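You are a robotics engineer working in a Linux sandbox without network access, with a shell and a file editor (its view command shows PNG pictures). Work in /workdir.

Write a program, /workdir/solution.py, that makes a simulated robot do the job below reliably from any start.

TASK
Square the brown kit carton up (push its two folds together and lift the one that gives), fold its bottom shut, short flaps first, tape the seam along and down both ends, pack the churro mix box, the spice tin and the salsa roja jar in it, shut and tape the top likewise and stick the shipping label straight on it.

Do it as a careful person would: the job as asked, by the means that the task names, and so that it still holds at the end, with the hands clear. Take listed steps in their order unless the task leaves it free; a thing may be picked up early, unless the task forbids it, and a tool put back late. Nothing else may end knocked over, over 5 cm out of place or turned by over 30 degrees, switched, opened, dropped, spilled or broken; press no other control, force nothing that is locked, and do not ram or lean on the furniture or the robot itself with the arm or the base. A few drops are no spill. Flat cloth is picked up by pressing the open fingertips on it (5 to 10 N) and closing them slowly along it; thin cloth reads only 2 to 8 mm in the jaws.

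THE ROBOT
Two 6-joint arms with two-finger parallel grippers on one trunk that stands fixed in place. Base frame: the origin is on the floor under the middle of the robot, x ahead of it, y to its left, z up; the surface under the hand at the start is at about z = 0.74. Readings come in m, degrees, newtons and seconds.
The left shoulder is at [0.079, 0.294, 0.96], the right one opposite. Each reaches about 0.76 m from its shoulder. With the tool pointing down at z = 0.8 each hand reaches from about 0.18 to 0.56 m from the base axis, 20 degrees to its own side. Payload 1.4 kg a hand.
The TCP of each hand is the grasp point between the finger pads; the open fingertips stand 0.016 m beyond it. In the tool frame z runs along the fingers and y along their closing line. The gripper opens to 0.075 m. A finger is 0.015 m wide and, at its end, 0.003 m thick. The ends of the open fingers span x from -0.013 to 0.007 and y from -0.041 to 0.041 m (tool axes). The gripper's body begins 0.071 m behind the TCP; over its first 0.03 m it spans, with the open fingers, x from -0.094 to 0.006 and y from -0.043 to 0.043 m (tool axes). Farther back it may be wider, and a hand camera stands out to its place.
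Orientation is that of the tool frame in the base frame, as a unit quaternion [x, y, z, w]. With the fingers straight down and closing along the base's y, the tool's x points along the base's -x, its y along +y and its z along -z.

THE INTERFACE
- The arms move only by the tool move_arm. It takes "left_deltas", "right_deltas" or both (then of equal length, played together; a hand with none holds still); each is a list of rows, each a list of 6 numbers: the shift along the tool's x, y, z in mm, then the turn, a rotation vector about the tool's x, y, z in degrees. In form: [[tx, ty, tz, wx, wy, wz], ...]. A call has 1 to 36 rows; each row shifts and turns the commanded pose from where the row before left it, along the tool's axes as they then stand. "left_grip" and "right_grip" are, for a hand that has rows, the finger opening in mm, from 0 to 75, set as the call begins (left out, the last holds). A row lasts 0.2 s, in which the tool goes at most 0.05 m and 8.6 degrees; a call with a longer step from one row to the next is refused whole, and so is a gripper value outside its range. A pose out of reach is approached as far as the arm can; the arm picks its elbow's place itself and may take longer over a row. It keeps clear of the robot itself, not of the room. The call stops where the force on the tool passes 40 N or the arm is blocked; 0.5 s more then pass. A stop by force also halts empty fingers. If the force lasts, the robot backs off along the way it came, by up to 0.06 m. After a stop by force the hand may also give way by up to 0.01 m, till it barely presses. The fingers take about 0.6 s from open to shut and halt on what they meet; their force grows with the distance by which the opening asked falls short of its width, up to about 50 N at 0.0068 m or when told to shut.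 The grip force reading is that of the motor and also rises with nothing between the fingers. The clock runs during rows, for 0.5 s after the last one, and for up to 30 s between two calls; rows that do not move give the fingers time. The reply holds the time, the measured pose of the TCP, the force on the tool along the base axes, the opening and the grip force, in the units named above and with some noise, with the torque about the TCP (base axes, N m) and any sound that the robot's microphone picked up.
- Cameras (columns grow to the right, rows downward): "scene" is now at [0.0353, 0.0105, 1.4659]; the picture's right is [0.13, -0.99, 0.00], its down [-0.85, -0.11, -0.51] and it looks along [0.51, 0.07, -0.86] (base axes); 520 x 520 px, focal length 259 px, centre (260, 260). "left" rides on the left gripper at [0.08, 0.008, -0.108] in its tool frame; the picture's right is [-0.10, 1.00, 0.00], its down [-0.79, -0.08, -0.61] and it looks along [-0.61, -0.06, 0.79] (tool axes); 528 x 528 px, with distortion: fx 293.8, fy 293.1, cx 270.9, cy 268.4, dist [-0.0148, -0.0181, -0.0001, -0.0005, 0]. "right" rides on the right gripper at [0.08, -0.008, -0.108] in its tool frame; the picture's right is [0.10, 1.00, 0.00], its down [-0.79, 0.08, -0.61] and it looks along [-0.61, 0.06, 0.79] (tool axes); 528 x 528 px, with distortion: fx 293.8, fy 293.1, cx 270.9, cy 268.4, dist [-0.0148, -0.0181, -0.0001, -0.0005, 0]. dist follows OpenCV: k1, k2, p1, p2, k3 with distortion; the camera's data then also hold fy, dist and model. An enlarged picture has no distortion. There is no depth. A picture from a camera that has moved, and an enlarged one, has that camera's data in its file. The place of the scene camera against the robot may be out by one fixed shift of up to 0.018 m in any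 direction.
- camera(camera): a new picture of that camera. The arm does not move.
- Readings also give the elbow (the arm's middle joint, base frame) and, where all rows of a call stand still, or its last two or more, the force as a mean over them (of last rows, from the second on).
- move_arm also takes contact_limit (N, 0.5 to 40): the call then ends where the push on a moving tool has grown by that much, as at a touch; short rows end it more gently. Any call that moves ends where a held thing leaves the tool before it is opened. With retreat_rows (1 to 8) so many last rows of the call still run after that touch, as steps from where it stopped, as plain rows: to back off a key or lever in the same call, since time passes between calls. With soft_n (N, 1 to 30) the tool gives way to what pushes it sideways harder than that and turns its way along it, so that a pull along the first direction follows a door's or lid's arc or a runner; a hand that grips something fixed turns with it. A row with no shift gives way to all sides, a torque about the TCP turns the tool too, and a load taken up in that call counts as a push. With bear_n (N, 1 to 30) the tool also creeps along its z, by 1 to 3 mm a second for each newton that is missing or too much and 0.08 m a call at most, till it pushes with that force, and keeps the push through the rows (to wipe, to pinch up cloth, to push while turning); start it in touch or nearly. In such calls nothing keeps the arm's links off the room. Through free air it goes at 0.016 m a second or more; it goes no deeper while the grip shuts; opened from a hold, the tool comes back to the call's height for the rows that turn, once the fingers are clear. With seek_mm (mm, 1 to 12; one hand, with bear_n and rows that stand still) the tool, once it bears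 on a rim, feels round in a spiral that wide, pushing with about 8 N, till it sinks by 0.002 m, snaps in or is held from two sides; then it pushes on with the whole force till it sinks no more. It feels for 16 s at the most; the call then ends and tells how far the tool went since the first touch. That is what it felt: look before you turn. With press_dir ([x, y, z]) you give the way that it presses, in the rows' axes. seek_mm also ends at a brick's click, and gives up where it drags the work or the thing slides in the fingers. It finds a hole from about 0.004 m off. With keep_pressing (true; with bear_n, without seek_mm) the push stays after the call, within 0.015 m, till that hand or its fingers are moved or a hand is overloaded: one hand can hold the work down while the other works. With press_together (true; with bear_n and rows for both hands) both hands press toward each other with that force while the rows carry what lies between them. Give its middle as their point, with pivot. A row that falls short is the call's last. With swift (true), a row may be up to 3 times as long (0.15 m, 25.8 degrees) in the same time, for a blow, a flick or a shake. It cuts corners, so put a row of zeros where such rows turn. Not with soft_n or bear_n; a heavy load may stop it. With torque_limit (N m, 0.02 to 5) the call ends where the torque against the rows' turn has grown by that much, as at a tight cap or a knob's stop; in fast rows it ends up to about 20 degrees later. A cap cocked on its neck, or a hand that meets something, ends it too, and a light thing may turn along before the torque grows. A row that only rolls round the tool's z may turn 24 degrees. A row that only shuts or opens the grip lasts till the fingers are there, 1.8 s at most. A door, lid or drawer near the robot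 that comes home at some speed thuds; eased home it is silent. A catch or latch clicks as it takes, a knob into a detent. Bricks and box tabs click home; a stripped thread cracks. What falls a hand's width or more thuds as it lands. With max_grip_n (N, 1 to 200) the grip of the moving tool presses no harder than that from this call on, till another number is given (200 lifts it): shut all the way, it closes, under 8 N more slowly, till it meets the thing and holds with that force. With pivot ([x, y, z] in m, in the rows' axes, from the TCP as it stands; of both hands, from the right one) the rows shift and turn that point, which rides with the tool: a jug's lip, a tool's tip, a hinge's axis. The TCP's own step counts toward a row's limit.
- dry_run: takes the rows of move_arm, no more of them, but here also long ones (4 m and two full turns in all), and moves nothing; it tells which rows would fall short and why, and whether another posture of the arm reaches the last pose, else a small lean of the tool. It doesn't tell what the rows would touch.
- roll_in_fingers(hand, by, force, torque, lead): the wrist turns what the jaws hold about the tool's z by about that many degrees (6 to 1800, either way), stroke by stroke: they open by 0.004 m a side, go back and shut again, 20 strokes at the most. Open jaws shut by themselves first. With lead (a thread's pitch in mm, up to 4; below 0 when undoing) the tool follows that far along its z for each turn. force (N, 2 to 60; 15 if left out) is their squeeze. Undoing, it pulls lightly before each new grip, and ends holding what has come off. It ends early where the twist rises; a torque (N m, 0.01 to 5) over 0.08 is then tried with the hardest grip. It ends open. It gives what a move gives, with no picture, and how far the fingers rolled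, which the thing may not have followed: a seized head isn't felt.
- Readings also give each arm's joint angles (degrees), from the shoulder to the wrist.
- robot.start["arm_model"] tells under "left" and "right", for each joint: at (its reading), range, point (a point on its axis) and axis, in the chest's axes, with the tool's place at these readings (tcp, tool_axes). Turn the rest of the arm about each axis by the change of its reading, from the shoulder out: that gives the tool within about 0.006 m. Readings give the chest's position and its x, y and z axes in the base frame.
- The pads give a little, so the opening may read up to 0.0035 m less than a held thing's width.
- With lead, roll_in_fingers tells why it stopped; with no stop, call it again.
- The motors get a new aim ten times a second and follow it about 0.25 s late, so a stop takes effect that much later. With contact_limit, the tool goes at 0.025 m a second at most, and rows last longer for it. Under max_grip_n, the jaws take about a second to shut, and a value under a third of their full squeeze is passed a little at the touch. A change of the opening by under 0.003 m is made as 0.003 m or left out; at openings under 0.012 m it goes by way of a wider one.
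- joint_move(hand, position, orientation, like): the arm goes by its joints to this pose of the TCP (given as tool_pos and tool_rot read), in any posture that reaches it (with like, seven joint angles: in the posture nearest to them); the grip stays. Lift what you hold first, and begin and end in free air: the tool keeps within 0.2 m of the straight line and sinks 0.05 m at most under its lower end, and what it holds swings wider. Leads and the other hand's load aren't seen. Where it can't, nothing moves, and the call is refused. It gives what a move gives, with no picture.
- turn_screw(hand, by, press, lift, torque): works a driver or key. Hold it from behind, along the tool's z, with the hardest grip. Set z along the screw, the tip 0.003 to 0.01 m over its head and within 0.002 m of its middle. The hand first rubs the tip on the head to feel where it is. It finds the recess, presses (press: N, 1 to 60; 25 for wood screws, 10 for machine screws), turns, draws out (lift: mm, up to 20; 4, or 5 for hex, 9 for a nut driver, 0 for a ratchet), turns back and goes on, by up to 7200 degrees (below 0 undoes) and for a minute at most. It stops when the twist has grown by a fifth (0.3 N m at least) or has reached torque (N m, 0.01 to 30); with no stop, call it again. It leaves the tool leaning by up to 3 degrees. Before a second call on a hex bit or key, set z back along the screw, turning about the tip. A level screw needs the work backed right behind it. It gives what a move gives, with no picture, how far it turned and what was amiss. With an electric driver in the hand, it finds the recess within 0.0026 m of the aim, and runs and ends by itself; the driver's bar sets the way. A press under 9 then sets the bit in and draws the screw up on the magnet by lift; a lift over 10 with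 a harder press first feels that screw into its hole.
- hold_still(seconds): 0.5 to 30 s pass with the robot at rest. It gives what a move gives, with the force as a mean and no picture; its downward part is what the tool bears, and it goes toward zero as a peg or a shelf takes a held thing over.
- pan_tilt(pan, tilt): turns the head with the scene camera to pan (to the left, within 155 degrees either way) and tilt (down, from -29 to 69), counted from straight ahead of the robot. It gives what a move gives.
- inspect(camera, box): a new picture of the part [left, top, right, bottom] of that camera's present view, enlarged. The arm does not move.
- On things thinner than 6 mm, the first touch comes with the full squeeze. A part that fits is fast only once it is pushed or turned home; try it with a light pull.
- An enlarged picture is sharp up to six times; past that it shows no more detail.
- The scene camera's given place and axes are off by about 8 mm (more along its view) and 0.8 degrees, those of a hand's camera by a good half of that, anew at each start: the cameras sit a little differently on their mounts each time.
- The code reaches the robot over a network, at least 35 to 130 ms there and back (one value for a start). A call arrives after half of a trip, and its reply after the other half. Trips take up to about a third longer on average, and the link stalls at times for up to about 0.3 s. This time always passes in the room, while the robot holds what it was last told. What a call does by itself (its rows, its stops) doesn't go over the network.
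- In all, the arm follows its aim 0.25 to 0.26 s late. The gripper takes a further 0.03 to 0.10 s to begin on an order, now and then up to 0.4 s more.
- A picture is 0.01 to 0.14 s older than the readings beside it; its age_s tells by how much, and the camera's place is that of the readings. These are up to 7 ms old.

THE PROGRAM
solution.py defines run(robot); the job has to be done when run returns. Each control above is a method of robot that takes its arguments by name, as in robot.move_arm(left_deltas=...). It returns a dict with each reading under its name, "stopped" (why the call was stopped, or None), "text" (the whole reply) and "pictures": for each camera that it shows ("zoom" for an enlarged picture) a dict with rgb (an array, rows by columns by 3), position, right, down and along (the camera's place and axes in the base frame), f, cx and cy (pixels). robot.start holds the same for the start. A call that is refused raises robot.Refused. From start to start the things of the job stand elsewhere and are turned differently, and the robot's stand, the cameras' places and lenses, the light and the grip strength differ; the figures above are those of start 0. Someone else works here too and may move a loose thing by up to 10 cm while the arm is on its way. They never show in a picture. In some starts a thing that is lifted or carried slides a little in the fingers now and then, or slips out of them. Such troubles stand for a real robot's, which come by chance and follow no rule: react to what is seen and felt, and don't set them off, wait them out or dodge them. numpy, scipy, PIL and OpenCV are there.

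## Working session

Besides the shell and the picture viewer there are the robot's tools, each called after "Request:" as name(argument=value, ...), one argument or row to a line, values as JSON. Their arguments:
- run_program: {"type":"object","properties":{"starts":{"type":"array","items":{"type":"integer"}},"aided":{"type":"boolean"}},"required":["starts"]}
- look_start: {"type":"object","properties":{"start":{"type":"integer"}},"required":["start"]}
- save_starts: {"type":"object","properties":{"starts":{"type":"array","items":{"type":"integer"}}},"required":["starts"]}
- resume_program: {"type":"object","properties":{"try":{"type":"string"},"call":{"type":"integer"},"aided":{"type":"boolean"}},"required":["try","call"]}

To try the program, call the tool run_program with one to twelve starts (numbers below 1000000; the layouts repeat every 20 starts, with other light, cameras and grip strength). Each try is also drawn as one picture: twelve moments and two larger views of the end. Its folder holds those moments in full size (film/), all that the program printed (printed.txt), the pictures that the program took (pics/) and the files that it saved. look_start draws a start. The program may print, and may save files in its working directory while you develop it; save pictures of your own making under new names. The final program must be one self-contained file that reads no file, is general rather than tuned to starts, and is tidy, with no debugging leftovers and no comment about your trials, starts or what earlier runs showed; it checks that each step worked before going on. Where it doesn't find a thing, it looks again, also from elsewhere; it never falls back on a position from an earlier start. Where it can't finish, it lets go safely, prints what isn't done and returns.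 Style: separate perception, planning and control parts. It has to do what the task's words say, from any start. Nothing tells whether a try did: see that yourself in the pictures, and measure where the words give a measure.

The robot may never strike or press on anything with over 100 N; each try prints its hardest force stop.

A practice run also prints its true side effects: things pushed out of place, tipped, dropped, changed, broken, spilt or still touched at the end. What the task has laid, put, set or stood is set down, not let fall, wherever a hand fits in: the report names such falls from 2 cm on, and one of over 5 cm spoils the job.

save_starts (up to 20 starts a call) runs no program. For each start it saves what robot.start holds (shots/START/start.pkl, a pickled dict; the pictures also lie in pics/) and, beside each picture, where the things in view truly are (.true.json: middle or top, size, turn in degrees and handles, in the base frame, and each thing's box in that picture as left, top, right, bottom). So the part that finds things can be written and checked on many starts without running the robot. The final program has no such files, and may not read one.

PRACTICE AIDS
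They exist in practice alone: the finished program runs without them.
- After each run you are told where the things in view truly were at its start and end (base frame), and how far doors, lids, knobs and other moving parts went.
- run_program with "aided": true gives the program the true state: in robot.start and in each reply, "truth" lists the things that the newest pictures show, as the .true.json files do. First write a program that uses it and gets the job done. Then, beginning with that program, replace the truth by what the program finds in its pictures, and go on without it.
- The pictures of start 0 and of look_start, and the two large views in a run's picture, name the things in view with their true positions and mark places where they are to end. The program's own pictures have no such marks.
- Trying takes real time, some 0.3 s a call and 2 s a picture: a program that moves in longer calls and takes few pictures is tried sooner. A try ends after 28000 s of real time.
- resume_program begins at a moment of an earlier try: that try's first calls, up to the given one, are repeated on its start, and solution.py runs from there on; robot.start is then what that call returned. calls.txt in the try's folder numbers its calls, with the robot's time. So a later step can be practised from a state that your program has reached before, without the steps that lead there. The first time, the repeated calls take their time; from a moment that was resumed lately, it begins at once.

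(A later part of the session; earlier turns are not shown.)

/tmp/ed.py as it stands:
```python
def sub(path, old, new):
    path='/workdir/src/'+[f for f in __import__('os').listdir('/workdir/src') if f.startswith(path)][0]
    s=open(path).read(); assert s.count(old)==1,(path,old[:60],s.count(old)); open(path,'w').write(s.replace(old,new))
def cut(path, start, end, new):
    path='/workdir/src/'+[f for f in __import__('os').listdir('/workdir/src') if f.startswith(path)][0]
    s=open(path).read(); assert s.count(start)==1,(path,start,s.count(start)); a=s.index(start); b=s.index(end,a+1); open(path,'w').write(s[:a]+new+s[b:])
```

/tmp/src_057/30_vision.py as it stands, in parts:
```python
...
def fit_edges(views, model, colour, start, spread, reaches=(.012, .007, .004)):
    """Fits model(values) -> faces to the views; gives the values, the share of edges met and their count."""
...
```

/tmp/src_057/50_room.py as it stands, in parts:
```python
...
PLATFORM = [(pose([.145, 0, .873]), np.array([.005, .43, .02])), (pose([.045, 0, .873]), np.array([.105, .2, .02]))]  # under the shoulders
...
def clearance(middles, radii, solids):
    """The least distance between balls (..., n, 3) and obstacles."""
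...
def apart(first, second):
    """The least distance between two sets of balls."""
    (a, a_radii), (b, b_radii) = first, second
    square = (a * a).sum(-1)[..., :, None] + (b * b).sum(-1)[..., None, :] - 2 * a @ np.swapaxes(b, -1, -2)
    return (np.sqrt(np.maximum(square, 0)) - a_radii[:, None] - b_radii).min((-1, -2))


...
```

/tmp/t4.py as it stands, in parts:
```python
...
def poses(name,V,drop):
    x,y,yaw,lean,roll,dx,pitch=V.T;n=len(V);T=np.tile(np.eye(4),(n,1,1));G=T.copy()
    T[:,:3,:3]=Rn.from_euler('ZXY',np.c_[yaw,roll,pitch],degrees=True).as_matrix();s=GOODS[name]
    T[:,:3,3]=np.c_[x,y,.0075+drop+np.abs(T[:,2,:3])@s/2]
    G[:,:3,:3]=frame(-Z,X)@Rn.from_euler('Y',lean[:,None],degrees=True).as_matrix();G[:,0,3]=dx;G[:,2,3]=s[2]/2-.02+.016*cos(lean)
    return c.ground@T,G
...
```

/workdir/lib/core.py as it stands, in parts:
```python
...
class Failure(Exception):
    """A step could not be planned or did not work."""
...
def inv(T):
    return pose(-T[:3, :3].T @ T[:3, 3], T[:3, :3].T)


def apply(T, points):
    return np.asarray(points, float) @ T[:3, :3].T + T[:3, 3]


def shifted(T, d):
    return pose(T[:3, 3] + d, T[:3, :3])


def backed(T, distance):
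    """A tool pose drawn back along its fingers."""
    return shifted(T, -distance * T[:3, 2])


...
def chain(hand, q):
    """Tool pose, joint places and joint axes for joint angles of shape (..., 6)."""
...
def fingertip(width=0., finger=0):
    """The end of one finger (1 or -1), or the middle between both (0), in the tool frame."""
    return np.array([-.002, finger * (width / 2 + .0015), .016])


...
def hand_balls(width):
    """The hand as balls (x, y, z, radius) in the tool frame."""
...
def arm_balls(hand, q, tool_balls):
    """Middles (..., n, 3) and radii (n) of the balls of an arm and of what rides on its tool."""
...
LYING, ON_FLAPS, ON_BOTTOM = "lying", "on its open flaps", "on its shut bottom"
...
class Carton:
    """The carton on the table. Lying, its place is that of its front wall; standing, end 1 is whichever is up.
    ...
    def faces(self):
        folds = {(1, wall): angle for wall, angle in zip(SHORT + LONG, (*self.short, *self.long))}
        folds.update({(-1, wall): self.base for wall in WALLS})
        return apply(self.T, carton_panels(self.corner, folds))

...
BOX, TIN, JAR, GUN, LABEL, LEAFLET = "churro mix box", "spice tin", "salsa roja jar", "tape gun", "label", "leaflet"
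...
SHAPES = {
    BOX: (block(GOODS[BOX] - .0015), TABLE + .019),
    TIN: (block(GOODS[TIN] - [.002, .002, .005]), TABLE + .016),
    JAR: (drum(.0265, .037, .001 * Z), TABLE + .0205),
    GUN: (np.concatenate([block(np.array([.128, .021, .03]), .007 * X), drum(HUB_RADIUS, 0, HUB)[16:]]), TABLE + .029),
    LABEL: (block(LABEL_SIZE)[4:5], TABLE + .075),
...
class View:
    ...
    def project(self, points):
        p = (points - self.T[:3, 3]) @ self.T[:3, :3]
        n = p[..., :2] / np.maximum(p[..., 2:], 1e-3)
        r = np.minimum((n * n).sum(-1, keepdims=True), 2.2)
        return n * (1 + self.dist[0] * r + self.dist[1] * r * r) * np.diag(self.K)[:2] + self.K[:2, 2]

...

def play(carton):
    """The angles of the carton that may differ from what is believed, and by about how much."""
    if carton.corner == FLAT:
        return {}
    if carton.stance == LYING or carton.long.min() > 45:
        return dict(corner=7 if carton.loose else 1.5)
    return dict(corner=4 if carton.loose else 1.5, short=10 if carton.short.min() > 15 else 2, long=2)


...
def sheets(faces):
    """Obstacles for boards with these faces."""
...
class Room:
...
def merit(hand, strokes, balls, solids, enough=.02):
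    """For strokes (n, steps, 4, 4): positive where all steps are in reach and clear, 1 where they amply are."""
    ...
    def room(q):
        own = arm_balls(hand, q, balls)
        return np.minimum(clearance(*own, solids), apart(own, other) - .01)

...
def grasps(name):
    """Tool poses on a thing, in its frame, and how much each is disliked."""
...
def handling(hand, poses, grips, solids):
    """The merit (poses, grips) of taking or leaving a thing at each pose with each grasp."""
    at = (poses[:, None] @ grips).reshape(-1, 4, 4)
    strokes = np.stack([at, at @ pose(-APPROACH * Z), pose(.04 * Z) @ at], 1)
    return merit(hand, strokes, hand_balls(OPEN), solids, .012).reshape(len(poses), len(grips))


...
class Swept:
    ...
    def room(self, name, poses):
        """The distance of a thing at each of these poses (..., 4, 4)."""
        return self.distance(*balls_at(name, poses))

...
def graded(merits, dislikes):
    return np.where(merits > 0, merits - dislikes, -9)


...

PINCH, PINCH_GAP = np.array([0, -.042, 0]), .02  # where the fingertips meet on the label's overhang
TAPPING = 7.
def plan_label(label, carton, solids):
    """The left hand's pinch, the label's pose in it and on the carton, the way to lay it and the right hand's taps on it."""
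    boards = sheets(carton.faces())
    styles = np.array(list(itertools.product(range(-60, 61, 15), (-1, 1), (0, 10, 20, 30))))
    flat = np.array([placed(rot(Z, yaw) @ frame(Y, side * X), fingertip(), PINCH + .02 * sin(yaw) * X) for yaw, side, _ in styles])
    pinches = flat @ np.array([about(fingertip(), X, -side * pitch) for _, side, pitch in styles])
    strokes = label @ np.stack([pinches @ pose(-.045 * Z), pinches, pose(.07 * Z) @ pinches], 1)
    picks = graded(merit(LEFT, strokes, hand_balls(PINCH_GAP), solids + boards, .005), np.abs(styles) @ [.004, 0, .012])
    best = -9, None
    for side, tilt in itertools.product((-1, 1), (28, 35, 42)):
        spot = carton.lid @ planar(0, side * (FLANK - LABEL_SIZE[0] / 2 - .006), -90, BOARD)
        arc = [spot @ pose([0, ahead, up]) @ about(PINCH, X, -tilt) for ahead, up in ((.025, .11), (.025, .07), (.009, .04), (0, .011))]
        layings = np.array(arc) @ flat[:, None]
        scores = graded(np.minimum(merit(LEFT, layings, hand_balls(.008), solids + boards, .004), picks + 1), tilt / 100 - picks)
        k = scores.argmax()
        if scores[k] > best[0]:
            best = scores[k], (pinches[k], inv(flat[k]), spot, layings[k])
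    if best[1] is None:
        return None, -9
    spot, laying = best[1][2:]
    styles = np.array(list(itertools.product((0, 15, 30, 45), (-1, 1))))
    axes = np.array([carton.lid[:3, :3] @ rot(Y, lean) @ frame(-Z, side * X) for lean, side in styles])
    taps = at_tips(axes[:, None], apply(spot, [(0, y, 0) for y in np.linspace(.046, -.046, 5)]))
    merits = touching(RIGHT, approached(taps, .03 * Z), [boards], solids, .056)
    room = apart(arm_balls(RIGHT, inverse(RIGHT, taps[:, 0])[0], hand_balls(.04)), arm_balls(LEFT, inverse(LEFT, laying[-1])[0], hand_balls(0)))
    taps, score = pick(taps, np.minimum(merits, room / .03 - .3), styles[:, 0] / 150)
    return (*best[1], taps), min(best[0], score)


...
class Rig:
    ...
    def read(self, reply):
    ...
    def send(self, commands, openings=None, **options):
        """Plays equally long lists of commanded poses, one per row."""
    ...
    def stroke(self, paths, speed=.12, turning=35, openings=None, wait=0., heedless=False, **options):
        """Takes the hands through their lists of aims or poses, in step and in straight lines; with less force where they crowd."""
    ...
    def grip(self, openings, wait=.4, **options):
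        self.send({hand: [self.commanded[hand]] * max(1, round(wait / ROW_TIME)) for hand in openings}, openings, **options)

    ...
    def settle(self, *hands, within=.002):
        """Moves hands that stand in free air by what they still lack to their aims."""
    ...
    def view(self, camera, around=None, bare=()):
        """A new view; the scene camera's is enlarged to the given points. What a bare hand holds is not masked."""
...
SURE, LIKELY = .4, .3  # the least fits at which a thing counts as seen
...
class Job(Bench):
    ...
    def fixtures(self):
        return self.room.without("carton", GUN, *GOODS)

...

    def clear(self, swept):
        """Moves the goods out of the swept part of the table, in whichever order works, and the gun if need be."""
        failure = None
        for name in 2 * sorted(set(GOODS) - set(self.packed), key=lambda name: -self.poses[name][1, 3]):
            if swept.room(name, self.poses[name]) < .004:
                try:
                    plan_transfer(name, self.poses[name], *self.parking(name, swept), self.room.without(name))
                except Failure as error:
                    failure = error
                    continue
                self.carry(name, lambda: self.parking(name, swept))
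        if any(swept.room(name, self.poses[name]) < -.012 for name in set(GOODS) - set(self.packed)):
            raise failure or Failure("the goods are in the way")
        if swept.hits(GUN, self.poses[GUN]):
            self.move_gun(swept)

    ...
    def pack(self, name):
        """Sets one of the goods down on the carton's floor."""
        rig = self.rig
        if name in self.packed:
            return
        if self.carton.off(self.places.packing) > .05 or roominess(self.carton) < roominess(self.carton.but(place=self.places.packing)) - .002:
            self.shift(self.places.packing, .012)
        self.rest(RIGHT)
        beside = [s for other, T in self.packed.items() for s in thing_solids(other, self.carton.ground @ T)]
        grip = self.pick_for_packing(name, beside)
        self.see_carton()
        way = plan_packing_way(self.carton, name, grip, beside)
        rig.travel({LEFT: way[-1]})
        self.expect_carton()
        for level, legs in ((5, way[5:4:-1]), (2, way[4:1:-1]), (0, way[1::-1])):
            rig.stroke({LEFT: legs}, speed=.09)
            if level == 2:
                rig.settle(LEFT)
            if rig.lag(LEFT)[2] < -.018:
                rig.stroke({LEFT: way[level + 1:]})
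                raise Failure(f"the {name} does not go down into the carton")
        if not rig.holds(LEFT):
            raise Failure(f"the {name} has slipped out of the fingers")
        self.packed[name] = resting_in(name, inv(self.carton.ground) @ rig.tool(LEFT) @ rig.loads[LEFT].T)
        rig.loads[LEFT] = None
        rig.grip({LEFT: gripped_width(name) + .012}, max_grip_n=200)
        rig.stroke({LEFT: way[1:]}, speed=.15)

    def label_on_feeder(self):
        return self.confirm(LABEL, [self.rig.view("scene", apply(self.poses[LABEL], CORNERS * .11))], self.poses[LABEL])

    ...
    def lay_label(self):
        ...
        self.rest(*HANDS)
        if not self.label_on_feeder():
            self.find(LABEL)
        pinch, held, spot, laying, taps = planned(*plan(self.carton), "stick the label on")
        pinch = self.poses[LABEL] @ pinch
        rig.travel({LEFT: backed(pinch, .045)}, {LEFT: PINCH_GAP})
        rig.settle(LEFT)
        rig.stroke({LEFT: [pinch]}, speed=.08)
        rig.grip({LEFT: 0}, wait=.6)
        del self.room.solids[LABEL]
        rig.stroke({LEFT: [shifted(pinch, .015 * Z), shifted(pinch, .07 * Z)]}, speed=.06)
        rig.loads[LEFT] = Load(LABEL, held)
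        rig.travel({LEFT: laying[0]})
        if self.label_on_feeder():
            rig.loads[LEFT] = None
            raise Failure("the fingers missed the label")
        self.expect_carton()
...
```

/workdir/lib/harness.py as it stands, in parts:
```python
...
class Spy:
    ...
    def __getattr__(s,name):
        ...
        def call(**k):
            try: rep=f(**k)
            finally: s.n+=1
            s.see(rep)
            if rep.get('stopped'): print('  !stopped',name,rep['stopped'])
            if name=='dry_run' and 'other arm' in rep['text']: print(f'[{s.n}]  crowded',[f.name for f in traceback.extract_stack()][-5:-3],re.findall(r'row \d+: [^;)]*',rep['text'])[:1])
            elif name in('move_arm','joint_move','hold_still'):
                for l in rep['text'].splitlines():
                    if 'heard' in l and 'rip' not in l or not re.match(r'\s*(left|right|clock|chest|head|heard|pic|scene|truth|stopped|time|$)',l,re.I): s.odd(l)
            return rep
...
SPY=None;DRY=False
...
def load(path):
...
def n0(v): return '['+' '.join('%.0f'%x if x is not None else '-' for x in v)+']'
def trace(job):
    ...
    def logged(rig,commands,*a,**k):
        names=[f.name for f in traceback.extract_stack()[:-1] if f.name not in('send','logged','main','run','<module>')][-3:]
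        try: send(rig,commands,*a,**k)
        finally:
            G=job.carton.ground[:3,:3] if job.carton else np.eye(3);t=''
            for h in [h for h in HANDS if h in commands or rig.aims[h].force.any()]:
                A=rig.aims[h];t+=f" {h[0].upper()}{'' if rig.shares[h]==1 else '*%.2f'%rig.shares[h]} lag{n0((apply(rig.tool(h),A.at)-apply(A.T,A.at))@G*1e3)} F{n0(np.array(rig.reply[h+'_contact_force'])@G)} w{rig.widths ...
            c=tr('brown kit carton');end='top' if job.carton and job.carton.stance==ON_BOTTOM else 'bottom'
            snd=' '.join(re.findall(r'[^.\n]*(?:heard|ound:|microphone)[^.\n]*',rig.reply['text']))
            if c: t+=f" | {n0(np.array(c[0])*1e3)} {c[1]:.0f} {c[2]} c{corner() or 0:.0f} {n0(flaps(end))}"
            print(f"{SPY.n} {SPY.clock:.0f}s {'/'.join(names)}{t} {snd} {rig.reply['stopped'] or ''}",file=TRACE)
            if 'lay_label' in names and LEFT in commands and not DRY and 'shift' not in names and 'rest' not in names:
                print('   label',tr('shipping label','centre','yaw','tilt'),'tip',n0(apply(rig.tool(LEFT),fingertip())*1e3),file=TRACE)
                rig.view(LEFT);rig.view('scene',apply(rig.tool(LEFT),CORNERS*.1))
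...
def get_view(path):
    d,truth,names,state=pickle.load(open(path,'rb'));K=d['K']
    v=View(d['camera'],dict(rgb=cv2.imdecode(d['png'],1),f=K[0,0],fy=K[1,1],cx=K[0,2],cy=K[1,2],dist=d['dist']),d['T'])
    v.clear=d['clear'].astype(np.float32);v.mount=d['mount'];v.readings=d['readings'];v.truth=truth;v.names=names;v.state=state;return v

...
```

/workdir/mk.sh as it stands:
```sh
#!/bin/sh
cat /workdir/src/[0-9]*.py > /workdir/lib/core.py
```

```bash
cd /workdir; grep -n "def fit_edges" -A42 src/30_vision.py; cat > /tmp/l1.py <<'E'
import sys;sys.path.insert(0,'/workdir/lib')
from harness import *
for f in sorted(glob.glob('/workdir/runs/05[57]_start*/view_[3-9]*.pkl')):
    d,truth,names,state=pickle.load(open(f,'rb'))
    if 'lay_label' not in names or d['camera']!='left' or names[-2] not in('travel','settle') : continue
    v=get_view(f);T=state[1][LABEL];tip=apply(v.T@inv(v.mount),fingertip())
    if np.linalg.norm(tip-T[:3,3])>.11: continue
    s,share,count=fit_edges([v],lambda s:apply(T,SHAPES[LABEL][0])+s,'white',np.zeros(3),(.006,.006,.008),(.012,.008,.004))
    print(f[14:-4],names[-2],n0(s*1e3),'%.2f'%share,int(count),'truth-believed',n0((truth['shipping label']['centre']-T[:3,3])*1e3))
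E
python /tmp/l1.py
```

```text
224:def fit_edges(views, model, colour, start, spread, reaches=(.012, .007, .004)):
225-    """Fits model(values) -> faces to the views; gives the values, the share of edges met and their count."""
226-    values, spread = np.array(start, float), np.array(spread, float)
227-    for reach in reaches:
228-        edges = [Edges(view, model(values), colour, reach) for view in views]
229-
230-        def misfit(v):
231-            faces = model(v)
232-            return np.concatenate([e.misfit(faces) for e in edges] + [(v - start) / spread])
233-
234-        values = least_squares(misfit, values, x_scale=spread, loss="cauchy", f_scale=250 * reach, max_nfev=12).x
235-    met = (np.abs(misfit(values)[:-len(values)]) < 2).sum()
236-    return values, met / max(1, sum(e.expected for e in edges)), met
237-
238-
239-def coverage(probes, colour, places):
240-    """For each place (x, y, yaw): how well the probes (view, points, whether the colour is wanted), set there, agree."""
241-    c, s = cos(places[:, 2:]), sin(places[:, 2:])
242-    hit, seen = 0, 0
243-    for view, points, wanted in probes:
244-        world = np.stack([places[:, :1] + c * points[:, 0] - s * points[:, 1],
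245-                          places[:, 1:2] + s * points[:, 0] + c * points[:, 1], 0 * c + points[:, 2]], -1)
246-        paint, clear = view.look(colour, world)
247-        hit, seen = hit + (np.where(wanted, paint, 1 - paint) * clear).sum(1), seen + clear.sum(1)
248-    doubt = .2 * max(len(points) for _, points, _ in probes)
249-    return (hit + doubt / 2) / (seen + doubt)
250-
251-
252-def all_over(views, faces):
253-    """Probes for the whole surface of a model."""
254-    points = surface_points(faces)
255-    return [(view, points, True) for view in views]
256-
257-
258-def around_outline(view, faces, place, depths):
259-    """A probe on both sides of the outline of a model that stands at the place."""
260-    eye = view.T[:3, 3]
261-    starts, ends = faces.reshape(-1, 3), np.roll(faces, -1, 1).reshape(-1, 3)
262-    counts = np.maximum(1, np.linalg.norm(ends - starts, axis=1) / .022).astype(int)
263-    share = np.concatenate([(np.arange(n) + .5) / n for n in counts])[:, None]
264-    along = (ends - starts).repeat(counts, 0)
265-    points = starts.repeat(counts, 0) + share * along
266-    across = unit(np.cross(points - eye, along))
055_start14/view_668 travel [-9 5 -2] 1.00 22 truth-believed [10 -4 0]
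055_start14/view_671 settle [-9 6 -1] 1.00 22 truth-believed [10 -4 0]
057_start1/view_441 travel [-6 -2 -4] 1.00 24 truth-believed [8 3 0]
057_start1/view_444 settle [-6 -1 -4] 1.00 24 truth-believed [8 3 0]
057_start17/view_477 travel [-7 -4 -1] 0.93 26 truth-believed [1 6 0]
057_start17/view_480 settle [-7 -2 -1] 0.93 26 truth-believed [1 6 0]
057_start2/view_584 travel [-13 2 -1] 1.00 28 truth-believed [10 -2 0]
057_start2/view_587 settle [-13 3 -2] 1.00 23 truth-believed [10 -2 0]
057_start4/view_442 travel [-6 3 2] 0.97 32 truth-believed [11 -3 0]
057_start4/view_445 settle [-6 2 2] 0.97 34 truth-believed [11 -3 0]
057_start9/view_543 travel [-8 1 -2] 0.91 32 truth-believed [6 -1 0]
057_start9/view_546 settle [-10 -1 -1] 0.92 33 truth-believed [6 -1 0]
057_start9/view_569 travel [-8 0 -2] 0.92 34 truth-believed [6 -0 0]
057_start9/view_592 travel [-8 1 -2] 0.91 32 truth-believed [6 -0 0]
057_start9/view_595 settle [-9 -1 -1] 0.92 33 truth-believed [6 -0 0]
057_start9/view_606 travel [-9 -1 -2] 0.91 32 truth-believed [7 -0 0]
057_start9/view_609 settle [-9 -1 -1] 0.92 33 truth-believed [7 -0 0]
```

```bash
cd /workdir; cat > /tmp/e2.py <<'E'
exec(open('/tmp/ed.py').read())
sub('35','def play(carton):','''def find_label_shift(view, label):
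    """How far the label with about this pose lies off in a view from close by, and how well it fits."""
    shift, share, count = fit_edges([view], lambda v: apply(label, SHAPES[LABEL][0]) + v, "white", np.zeros(3),
                                    (.006, .006, .008), (.012, .008, .004))
    return shift, share * min(1, count / 12)


def play(carton):''')
sub('56','PINCH, PINCH_GAP = np.array([0, -.042, 0]), .02  # where','PINCH, PINCH_GAP, DROOP = np.array([0, -.041, 0]), .032, .003  # where')
sub('56','''    picks = graded(merit(LEFT, strokes, hand_balls(PINCH_GAP), solids + boards, .005), np.abs(styles) @ [.004, 0, .012])
''','''    merits = np.minimum(*(merit(LEFT, strokes, hand_balls(PINCH_GAP), *obstacles) for obstacles in ((solids, .005), (boards, .03))))
    picks = graded(merits, np.abs(styles) @ [.004, 0, .012])
''')
cut('80','        rig.settle(LEFT)\n        rig.stroke({LEFT: [pinch]}, speed=.08)','        rig.grip({LEFT: 0}, wait=.6)','''        shift, fit = find_label_shift(rig.view(LEFT), self.poses[LABEL])
        if fit < SURE and not self.label_on_feeder():
            raise Failure("the label is not where it was")
        pinch = shifted(pinch, shift * (fit > SURE) - DROOP * Z)
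        rig.stroke({LEFT: [backed(pinch, .035)]}, speed=.08)
        rig.settle(LEFT)
        rig.stroke({LEFT: [pinch]}, speed=.08)
''')
sub('80','''    def clear(self, swept):
        """Moves the goods out of the swept part of the table, in whichever order works, and the gun if need be."""''','''    def hemmed_in(self, name):
        """Whether the open carton will keep the left hand from one of the goods."""
        solids = self.fixtures() + sheets(Carton(self.places.packing, ON_BOTTOM).faces())
        return handling(LEFT, self.poses[name][None], grasps(name)[0], solids).max() < .3

    def clear(self, swept):
        """Moves the goods out of the swept part of the table, in whichever order works, and the gun if need be."""''')
sub('80','            if swept.room(name, self.poses[name]) < .004:\n','            if swept.room(name, self.poses[name]) < .004 or self.hemmed_in(name):\n')
E
python /tmp/e2.py; ./mk.sh; python - <<'E'
import re
s=open('/workdir/lib/harness.py').read()
s=s.replace("""            if rep.get('stopped'): print('  !stopped',name,rep['stopped'])
""","""            if rep.get('stopped'):
                print('  !stopped',name,rep['stopped'])
                with open('stops.txt','a') as g: print(s.n,name,{a:np.round(b,1).tolist() for a,b in k.items()},'\\n',rep['text'],file=g)
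""")
s=s.replace("""        try: send(rig,commands,*a,**k)
        finally:""","""        before=dict(rig.commanded)
        try: send(rig,commands,*a,**k)
        except Stopped as e:
            if not DRY and 'left the tool' not in str(e):
                pickle.dump((before,commands,rig.reply|{'pictures':0}),open(f'stop_{SPY.n}.pkl','wb'));rig.view('scene')
                for h in commands: rig.view(h)
            raise
        finally:""")
open('/workdir/lib/harness.py','w').write(s)
E
sed -n '/^\[1[6-9][0-9] /,$p' runs/057_start10/log.txt | cut -c1-210 | head -40
```

```text
[164 301s]  see seal/measure_for_taping 0.53 on its op [432 -147 -90] c92 [90 90 90 90] err [-12 -4 -1] c88 [90 91 90 90]
[167 304s]  see seal/measure_for_taping 0.52 on its op [432 -151 -90] c93 [90 90 90 90] err [-12 -9 -1] c88 [90 91 90 90]
[169 307s]  confirm tape  True [486 -560 45] [-19 -9 -1]
[174 316s] sight [] 0  at [100 2 49] true [113 6 45] box[12 9 1] F [-1 -1 -0] e [-1 -1 -3]
  !stopped move_arm stopped in row 1 (right hand): the arm was blocked; the commanded pose is now the measured one
[175]  text: stops so far: 1
[175 318s] FAIL tape/come/glide/stroke stopped in row 1 (right hand): the arm was blocked; the commanded pose is now the measured one
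  !stopped move_arm stopped in row 2 (right hand): the arm was blocked; the commanded pose is now the measured one
[176]  text: stops so far: 2
[176 319s] FAIL let_go/back_off/relax/stroke stopped in row 2 (right hand): the arm was blocked; the commanded pose is now the measured one
  !stopped move_arm stopped in row 2 (right hand): the arm was blocked; the commanded pose is now the measured one
[177 321s] FAIL let_go/back_off/relax/stroke stopped in row 2 (right hand): the arm was blocked; the commanded pose is now the measured one
[190 340s]  confirm tape  True [488 -559 45] [-20 -6 -1]
[192 342s]  see whole/recover 0.72 on its op [430 -147 -91] c92 [90 90 50 50] err [-13 -3 -2] c88 [53 91 53 89]
[195 351s]  see shut_long_flaps/expect_carton 0.67 on its op [430 -147 -91] c91 [90 90 50 50] err [-13 -2 -2] c88 [53 91 53 89]
[203 360s]  see seal/shut_long_flaps 0.70 on its op [418 -149 -91] c93 [90 90 50 50] err [-14 -4 -1] c88 [53 91 90 90]
[215 376s]  see seal/measure_for_taping 0.59 on its op [422 -150 -92] c93 [90 90 90 90] err [-12 -5 -2] c88 [90 92 90 91]
[218 380s]  see seal/measure_for_taping 0.56 on its op [422 -154 -93] c92 [90 90 90 90] err [-13 -9 -3] c88 [90 92 90 91]
[220 383s]  confirm tape  True [492 -564 45] [-16 -11 -1]
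[225 392s] sight [] 0  at [99 -1 52] true [114 -1 48] box[13 9 3] F [-0 1 -0] e [1 -1 -1]
  !stopped move_arm stopped in row 1 (right hand): the arm was blocked; the commanded pose is now the measured one
[226 394s] FAIL tape/come/glide/stroke stopped in row 1 (right hand): the arm was blocked; the commanded pose is now the measured one
Traceback (most recent call last):
  File "/workdir/lib/core.py", line 2025, in stroke
    self.send(self.paced({hand: poses + poses[-1:] * rest for hand, poses in commands.items()}), openings, **options)
    ~~~~~~~~~^^^^^^^^^^^^^^^^^^^^^^^^^^^^^^^^^^^^^^^^^^^^^^^^^^^^^^^^^^^^^^^^^^^^^^^^^^^^^^^^^^^^^^^^^^^^^^^^^^^^^^^^
  File "/workdir/lib/harness.py", line 74, in logged
    try: send(rig,commands,*a,**k)
         ~~~~^^^^^^^^^^^^^^^^^^^^^
  File "/workdir/lib/core.py", line 1980, in send
    raise Stopped(stop)
core.Stopped: stopped in row 1 (right hand): the arm was blocked; the commanded pose is now the measured one
[238 411s]  confirm tape  True [493 -562 46] [-19 -6 -1]
[241 416s]  confirm tape  True [491 -565 47] [-21 -9 -0]
[250 428s]  confirm tape  True [346 -479 -12] [-24 -0 -1]
[252 430s] end
```

```bash
cd /workdir; cat > /tmp/b1.py <<'E'
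import sys;sys.path.insert(0,'/workdir/lib')
from harness import *
for f in sorted(glob.glob('/workdir/runs/05[57]_start*/view_*.pkl')):
    d,truth,names,state=pickle.load(open(f,'rb'))
    if 'sight' not in names: continue
    q=d['readings'][RIGHT];T,P,A=chain(RIGHT,q)
    print(f[14:-4],n0(q),'tcp',n0(T[:3,3]*1e3),'elbow',n0(P[2]*1e3),'cuff',n0(P[3]*1e3),'wrist',n0(P[4]*1e3),'L',n0(d['readings'][LEFT]), '%.0f'%(1e3*apart(arm_balls(RIGHT,q,hand_balls(.022)),arm_balls(LEFT,d['readings'][LEFT],hand_balls(.042)))), '%.0f'%(1e3*clearance(*arm_balls(RIGHT,q,hand_balls(.022)),PLATFORM)))
E
python /tmp/b1.py | grep -v "792" | sort -t'[' -k2 | awk 'NR<=60' | grep -E "057|start(3|12|15|18|0|7)/" | cut -c1-175; grep -n "PLATFORM" -A3 src/50_room.py | head -12; W=200 ./tt 057 10 171 180 | cut -d'|' -f1
```

```text
057_start9/view_495 [-2 -24 147 -36 87 9] tcp [452 -299 1090] elbow [-29 -297 1201] cuff [210 -305 1119] wrist [284 -308 1123] L [36 49 66 42 50 -54] 180 40
057_start6/view_222 [-3 -21 128 -19 87 9] tcp [478 -303 1154] elbow [-15 -296 1206] cuff [237 -308 1191] wrist [311 -312 1193] L [40 49 48 57 66 -39] 154 40
057_start13/view_184 [-3 -31 134 -17 87 9] tcp [438 -306 1162] elbow [-56 -294 1186] cuff [196 -308 1189] wrist [269 -312 1194] L [40 39 67 46 66 -38] 174 40
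055_start15/view_379 [-32 11 153 -79 53 22] tcp [455 -416 976] elbow [120 -338 1219] cuff [226 -405 1000] wrist [288 -444 1006] L [46 47 66 42 71 -34] 227 42
055_start7/view_166 [-33 -7 148 -54 53 23] tcp [445 -414 1039] elbow [49 -293 1222] cuff [217 -402 1069] wrist [279 -442 1073] L [44 37 70 41 70 -21] 237 42
055_start12/view_186 [-33 -7 148 -55 54 25] tcp [446 -414 1038] elbow [50 -294 1222] cuff [218 -402 1068] wrist [280 -442 1072] L [45 35 73 36 72 -25] 235 42
055_start15/view_168 [-34 -11 151 -55 56 22] tcp [432 -424 1047] elbow [34 -282 1219] cuff [203 -396 1070] wrist [264 -438 1076] L [43 41 64 43 69 -27] 238 42
055_start3/view_129 [-34 -3 144 -56 49 24] tcp [458 -418 1048] elbow [64 -302 1224] cuff [231 -413 1071] wrist [292 -454 1078] L [44 39 65 46 69 -36] 245 42
055_start18/view_197 [-35 -9 149 -55 51 25] tcp [435 -421 1049] elbow [42 -287 1221] cuff [207 -405 1071] wrist [267 -447 1078] L [43 37 71 44 71 -29] 255 42
055_start0/view_153 [-36 -12 152 -50 55 23] tcp [423 -430 1032] elbow [31 -279 1218] cuff [196 -400 1071] wrist [256 -444 1072] L [43 39 68 46 69 -30] 254 43
057_start1/view_390 [-4 -19 145 -40 84 11] tcp [469 -300 1092] elbow [-8 -296 1209] cuff [226 -310 1116] wrist [300 -315 1122] L [36 46 73 36 51 -52] 180 40
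057_start4/view_144 [-4 -30 133 -15 87 10] tcp [440 -313 1156] elbow [-53 -291 1188] cuff [199 -311 1192] wrist [273 -316 1194] L [42 39 66 43 69 -29] 158 40
057_start1/view_174 [-4 -30 133 -19 89 11] tcp [445 -313 1166] elbow [-50 -293 1190] cuff [202 -309 1189] wrist [275 -313 1195] L [41 40 64 45 66 -34] 160 40
057_start17/view_429 [-5 -21 145 -38 82 11] tcp [464 -300 1091] elbow [-13 -294 1207] cuff [222 -313 1119] wrist [296 -319 1124] L [36 47 71 39 52 -51] 184 40
057_start2/view_512 [-5 -27 149 -35 83 10] tcp [442 -306 1084] elbow [-38 -292 1196] cuff [201 -312 1117] wrist [274 -318 1120] L [38 44 75 35 51 -54] 177 40
057_start9/view_278 [-5 -31 134 -17 86 9] tcp [440 -312 1162] elbow [-54 -290 1187] cuff [197 -312 1189] wrist [271 -318 1194] L [41 40 65 44 66 -32] 167 40
057_start10/view_225 [-5 -37 135 -14 88 9] tcp [416 -323 1180] elbow [-77 -287 1172] cuff [173 -311 1197] wrist [246 -318 1205] L [39 42 63 49 51 -53] 189 40
057_start14/view_232 [-6 -24 130 -20 81 10] tcp [466 -305 1163] elbow [-26 -291 1202] cuff [225 -316 1190] wrist [298 -324 1195] L [40 39 65 43 65 -29] 160 40
057_start2/view_265 [-6 -25 132 -19 78 10] tcp [458 -302 1155] elbow [-32 -290 1199] cuff [218 -317 1186] wrist [292 -325 1190] L [42 38 67 41 70 -29] 154 40
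057_start17/view_208 [-6 -26 132 -19 82 11] tcp [457 -308 1160] elbow [-36 -290 1197] cuff [215 -316 1188] wrist [288 -323 1193] L [41 40 65 46 70 -29] 167 40
057_start10/view_174 [-6 -32 133 -18 85 9] tcp [436 -320 1180] elbow [-57 -287 1185] cuff [193 -315 1195] wrist [266 -323 1204] L [41 40 65 44 67 -32] 173 40
057_start14/view_316 [-8 -20 128 -22 76 11] tcp [480 -309 1164] elbow [-10 -290 1208] cuff [239 -325 1191] wrist [313 -335 1196] L [40 45 56 49 64 -34] 161 40
057_start4/view_391 [0 -28 149 -33 93 9] tcp [438 -301 1089] elbow [-46 -300 1192] cuff [196 -300 1121] wrist [270 -299 1124] L [37 49 68 42 52 -55] 176 40
8:PLATFORM = [(pose([.145, 0, .873]), np.array([.005, .43, .02])), (pose([.045, 0, .873]), np.array([.105, .2, .02]))]  # under the shoulders
9:PEDESTAL = PLATFORM + [(pose([0, 0, .9]), np.array([.06, .06, .6])), (pose([.03, .01, 1.5]), np.array([.09, .12, .09]))]
10-
11-
12-class Aim:
171 take_gun/take/grip L lag[8 -10 -4] F[3 -2 17] w42 R lag[1 -1 -1] F[1 1 -1] w22 
172 take_gun/take L lag[8 -10 -4] F[3 -3 17] w42 R lag[-1 1 -4] F[-5 -9 -4] w22 
173 tape/come/travel L lag[8 -10 -4] F[2 -2 17] w42 R lag[3 0 2] F[1 1 -5] w22 
175 come/glide R lag[0 0 0] F[-1 0 -1] w22 
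176 back_off/relax L lag[0 0 0] F[-0 0 -0] w42 R lag[0 0 0] F[0 -0 -2] w22 
177 back_off/relax L lag[0 0 0] F[-1 -1 1] w42 R lag[0 0 0] F[0 0 -0] w22 
178 back_off/relax L lag[-0 -0 -0] F[-0 -1 2] w42 R lag[1 1 9] F[0 3 -2] w22 
179 let_go/back_off L lag[-0 -1 0] F[-3 -4 -1] w42 
180 let_go/back_off R lag[-0 0 7] F[-0 -2 -8] w22 
```

```bash
cd /workdir; sed -n 1,102p src/50_room.py; sed -n 1,60p src/30_vision.py; grep -n "gripped_width\|rise\b" src/*.py | cut -c1-120
```

```text
# ======================================================================================
# Planning: clearance and routes
# ======================================================================================

NO_BALLS = np.zeros((0, 4))
PLATFORM = [(pose([.145, 0, .873]), np.array([.005, .43, .02])), (pose([.045, 0, .873]), np.array([.105, .2, .02]))]  # under the shoulders
PEDESTAL = PLATFORM + [(pose([0, 0, .9]), np.array([.06, .06, .6])), (pose([.03, .01, 1.5]), np.array([.09, .12, .09]))]


class Aim:
    """A tool pose, with the force that a point of the tool is to exert there."""

    def __init__(self, T, force=(0, 0, 0), at=fingertip()):
        self.T, self.force, self.at = T, np.array(force, float), at

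    def toward(self, other, t):
        return Aim(between(self.T, other.T, t), self.force * (1 - t) + other.force * t, other.at)


def solid(T, size, middle=(0, 0, 0)):
    """An obstacle: a pose and half sizes."""
    return T @ pose(middle), np.asarray(size) / 2


def sheets(faces):
    """Obstacles for boards with these faces."""
    solids = []
    for a, b, c, d in faces:
        axes = frame(np.cross(b - a, d - a), b - a)
        solids.append(solid(pose((a + c) / 2, axes), [np.linalg.norm(b - a), np.linalg.norm(d - a), BOARD]))
    return solids


UNKNOWN = [solid(pose([.7, -.1, TABLE]), [1.1, 2.2, .16]), solid(pose([.9, -.2, TABLE]), [.5, 1., .62])]


def leaflet_solids(place):
    foot = planar(*place, TABLE) @ pose([0, 0, 0], rot(X, -LEAFLET_LEAN))
    return [solid(foot, [LEAFLET_SIZE[0], .06, LEAFLET_SIZE[1]], [0, .03, LEAFLET_SIZE[1] / 2])]


def thing_solids(name, T):
    if name == GUN:
        return [solid(T, [.12, .022, .034]), solid(T, [.1, .1, .058], ROLL), solid(T, [.075, .06, .058], [.21, -.02, 0]),
                solid(T, [.07, .05, .01], [.06, .02, -.024])]
    if name == LABEL:
        return [solid(T, LABEL_SIZE + [0, 0, .004])]
    return [solid(T, GOODS[name])]


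def thing_balls(name, T):
    """A thing as balls, in the frame in which it has the pose T."""
    if name == GUN:
        balls = [(x, 0, 0, .017) for x in (-.045, -.015, .015, .045)]
        balls += [(*(ROLL + .03 * heading(a)), .028) for a in range(0, 360, 45)]
        balls += [(*(p + z * Z), .012) for p in (ROLLER, (.215, -.01, 0), (.195, -.02, 0)) for z in (-.017, 0, .017)]
    else:
        size = LABEL_SIZE + .004 if name == LABEL else GOODS[name]
        radius = size.min() / 2
        balls = [(*((size / 2 - radius) * [x, y, 0]), radius) for x in (-1, 0, 1) for y in (-1, 0, 1)]
    balls = np.array(balls)
    return np.c_[apply(T, balls[:, :3]), balls[:, 3]]


def clearance(middles, radii, solids):
    """The least distance between balls (..., n, 3) and obstacles."""
    least = np.full(middles.shape[:-2], 1.)
    for T, half in solids:
        over = np.abs((middles - T[:3, 3]) @ T[:3, :3]) - half
        distance = np.sqrt((np.maximum(over, 0) ** 2).sum(-1)) + np.minimum(over.max(-1), 0)
        least = np.minimum(least, (distance - radii).min(-1))
    return least


def apart(first, second):
    """The least distance between two sets of balls."""
    (a, a_radii), (b, b_radii) = first, second
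    square = (a * a).sum(-1)[..., :, None] + (b * b).sum(-1)[..., None, :] - 2 * a @ np.swapaxes(b, -1, -2)
    return (np.sqrt(np.maximum(square, 0)) - a_radii[:, None] - b_radii).min((-1, -2))


class Room:
    """The obstacles by name."""

    def __init__(self):
        self.solids = {"table": [solid(pose([.7, -.1, TABLE - .058]), [1.1, 2.2, .1])], "robot": PEDESTAL}

    def without(self, *names):
        return [s for name, solids in self.solids.items() if name not in names for s in solids]


def ease(hand, poses, balls, solids):
    """For tool poses (..., 4, 4): the joints' margin and the clearance of the arm."""
    q, margin = inverse(hand, poses)
    clear = np.full(margin.shape, -1.)
    if (margin > 0).any():
        clear[margin > 0] = clearance(*arm_balls(hand, q[margin > 0], balls), solids)
    return margin, clear




# ======================================================================================
# Perception: pictures, colours and model fitting
# ======================================================================================

def ramp(value, zero, one):
    return np.clip((value - zero) / (one - zero), 0, 1)


def sample(image, uv):
    """Picture values at points (..., 2), interpolated."""
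    flat = (uv.reshape(-1, 2) - .5).astype(np.float32)
    flat = np.concatenate([flat, np.zeros((-len(flat) % 256, 2), np.float32)]).reshape(-1, 256, 2)
    values = cv2.remap(image, flat, None, cv2.INTER_LINEAR)
    return values.reshape((-1,) + image.shape[2:])[:uv.size // 2].reshape(uv.shape[:-1] + image.shape[2:])


def closed(paint):
    """Paints over print and other fine marks."""
    return cv2.morphologyEx(paint, cv2.MORPH_CLOSE, cv2.getStructuringElement(cv2.MORPH_ELLIPSE, (11, 11)))


def rounded(paint):
    """Fills the holes and bays that glare leaves in each patch."""
    filled = np.zeros(paint.shape, np.uint8)
    for outline in cv2.findContours((paint > .5).astype(np.uint8), cv2.RETR_EXTERNAL, cv2.CHAIN_APPROX_SIMPLE)[0]:
        cv2.fillConvexPoly(filled, cv2.convexHull(outline), 1)
    return np.maximum(paint, cv2.erode(filled, np.ones((3, 3), np.uint8)))


def grown(paint, faint):
    """Adds the faint patches that touch a painted one."""
    labels = cv2.connectedComponents((np.maximum(paint, faint) > .5).astype(np.uint8))[1]
    return np.maximum(paint, faint * np.isin(labels, labels[paint > .9]))


def picture_pose(picture):
    return pose(picture["position"], frame(picture["along"], np.array(picture["right"])))


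class View:
    """A picture with its camera's pose, its colour channels and the parts that the robot hides."""

    def __init__(self, camera, picture, T):
        self.camera, self.T, self.rgb = camera, T, picture["rgb"]
        self.K = np.array([[picture["f"], 0, picture["cx"]], [0, picture.get("fy", picture["f"]), picture["cy"]],
                           [0, 0, 1.]])
        self.dist = np.array(picture.get("dist", np.zeros(5)), float)
        log = np.log(cv2.GaussianBlur(self.rgb.astype(np.float32), (0, 0), .8) + 4)
        self.light, self.green, self.blue = log[..., 1], log[..., 1] - log[..., 0], log[..., 2] - log[..., 1]
        self.clear = np.ones(self.light.shape, np.float32)
        self.paints = {}

    def project(self, points):
        p = (points - self.T[:3, 3]) @ self.T[:3, :3]
        n = p[..., :2] / np.maximum(p[..., 2:], 1e-3)
        r = np.minimum((n * n).sum(-1, keepdims=True), 2.2)
        return n * (1 + self.dist[0] * r + self.dist[1] * r * r) * np.diag(self.K)[:2] + self.K[:2, 2]

src/20_things.py:121:def gripped_width(name):
src/35_find.py:11:def thing_faces(name, place, rise=0.):
src/35_find.py:12:    return apply(resting(name, *place), SHAPES[name][0]) + rise * Z
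src/35_find.py:19:def fit_thing(views, name, guess, spread, rise=0.):
src/35_find.py:22:    place, covered = search_place(all_over(views, thing_faces(name, (0, 0, 0), rise)), colour, guess, 
src/35_find.py:23:    place, share, count = fit_edges(views, lambda v: thing_faces(name, v, rise), colour, place, (.01, 
src/54_carton.py:431:    force, bare = carton.lid[:3, :3] @ HOLDING, hand_balls(gripped_width(GUN))
src/56_packing.py:50:    hand = arm_balls(LEFT, q, hand_balls(gripped_width(name) + .008))
src/56_packing.py:84:    for rise, play in ((0, 0), (.022, 1), (.05, 1), (.08, 1), (.115, 1), (.15, .5), (.19, 0)):
src/56_packing.py:86:            room = packing_room(carton, name, in_carton(carton, name, trials, FLOOR + rise), grip, 
src/56_packing.py:90:        way.append(in_carton(carton, name, values[0], FLOOR + rise) @ grip)
src/60_rig.py:237:        return load is not None and (load.name == LABEL or abs(self.widths[hand] - gripped_width(load.
src/70_bench.py:159:            if abs(rig.widths[hand] - gripped_width(name)) < .006:
src/75_roller.py:29:        """Takes in the error that was measured along a direction, and tells by how much that was a 
src/75_roller.py:31:        gain, surprise = self.doubt @ row / (row @ self.doubt @ row + noise ** 2), value - row @ sel
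src/75_roller.py:32:        self.errors, self.doubt = self.errors + gain * surprise, self.doubt - np.outer(gain, row @ s
src/75_roller.py:33:        return surprise
src/80_job.py:523:        rig.grip({LEFT: gripped_width(name) + .012}, max_grip_n=200)
```

```bash
cd /workdir; ls runs/057_start14/view_3[3-6]*.pkl | tr '\n' ' '; python - <<'E'
import sys;sys.path.insert(0,'/workdir/lib')
from harness import *
ims=[]
for f in sorted(glob.glob('/workdir/runs/057_start14/view_3[3-6]*.pkl')):
    v=get_view(f);p=np.array([.552,-.543,.789]);uv=v.project(p[None])[0];d=((p-v.T[:3,3])@v.T[:3,2])
    if v.camera!='scene' and d>0 and (uv>40).all() and (uv<490).all(): print(f[-7:-4],uv,d);ims.append(v.rgb[...,::-1])
cv2.imwrite('/workdir/m.png',np.hstack(ims[:2]))
E
```

```text
runs/057_start14/view_332.pkl runs/057_start14/view_334.pkl runs/057_start14/view_336.pkl runs/057_start14/view_340.pkl runs/057_start14/view_342.pkl runs/057_start14/view_344.pkl runs/057_start14/view_348.pkl runs/057_start14/view_350.pkl runs/057_start14/view_351.pkl runs/057_start14/view_352.pkl runs/057_start14/view_354.pkl runs/057_start14/view_356.pkl runs/057_start14/view_358.pkl runs/057_start14/view_361.pkl runs/057_start14/view_363.pkl runs/057_start14/view_365.pkl 336 [357.212 160.784] 0.40015029903131794
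348 [284.764 327.368] 0.3417562302749608
358 [355.427 160.946] 0.40157804659284113
```

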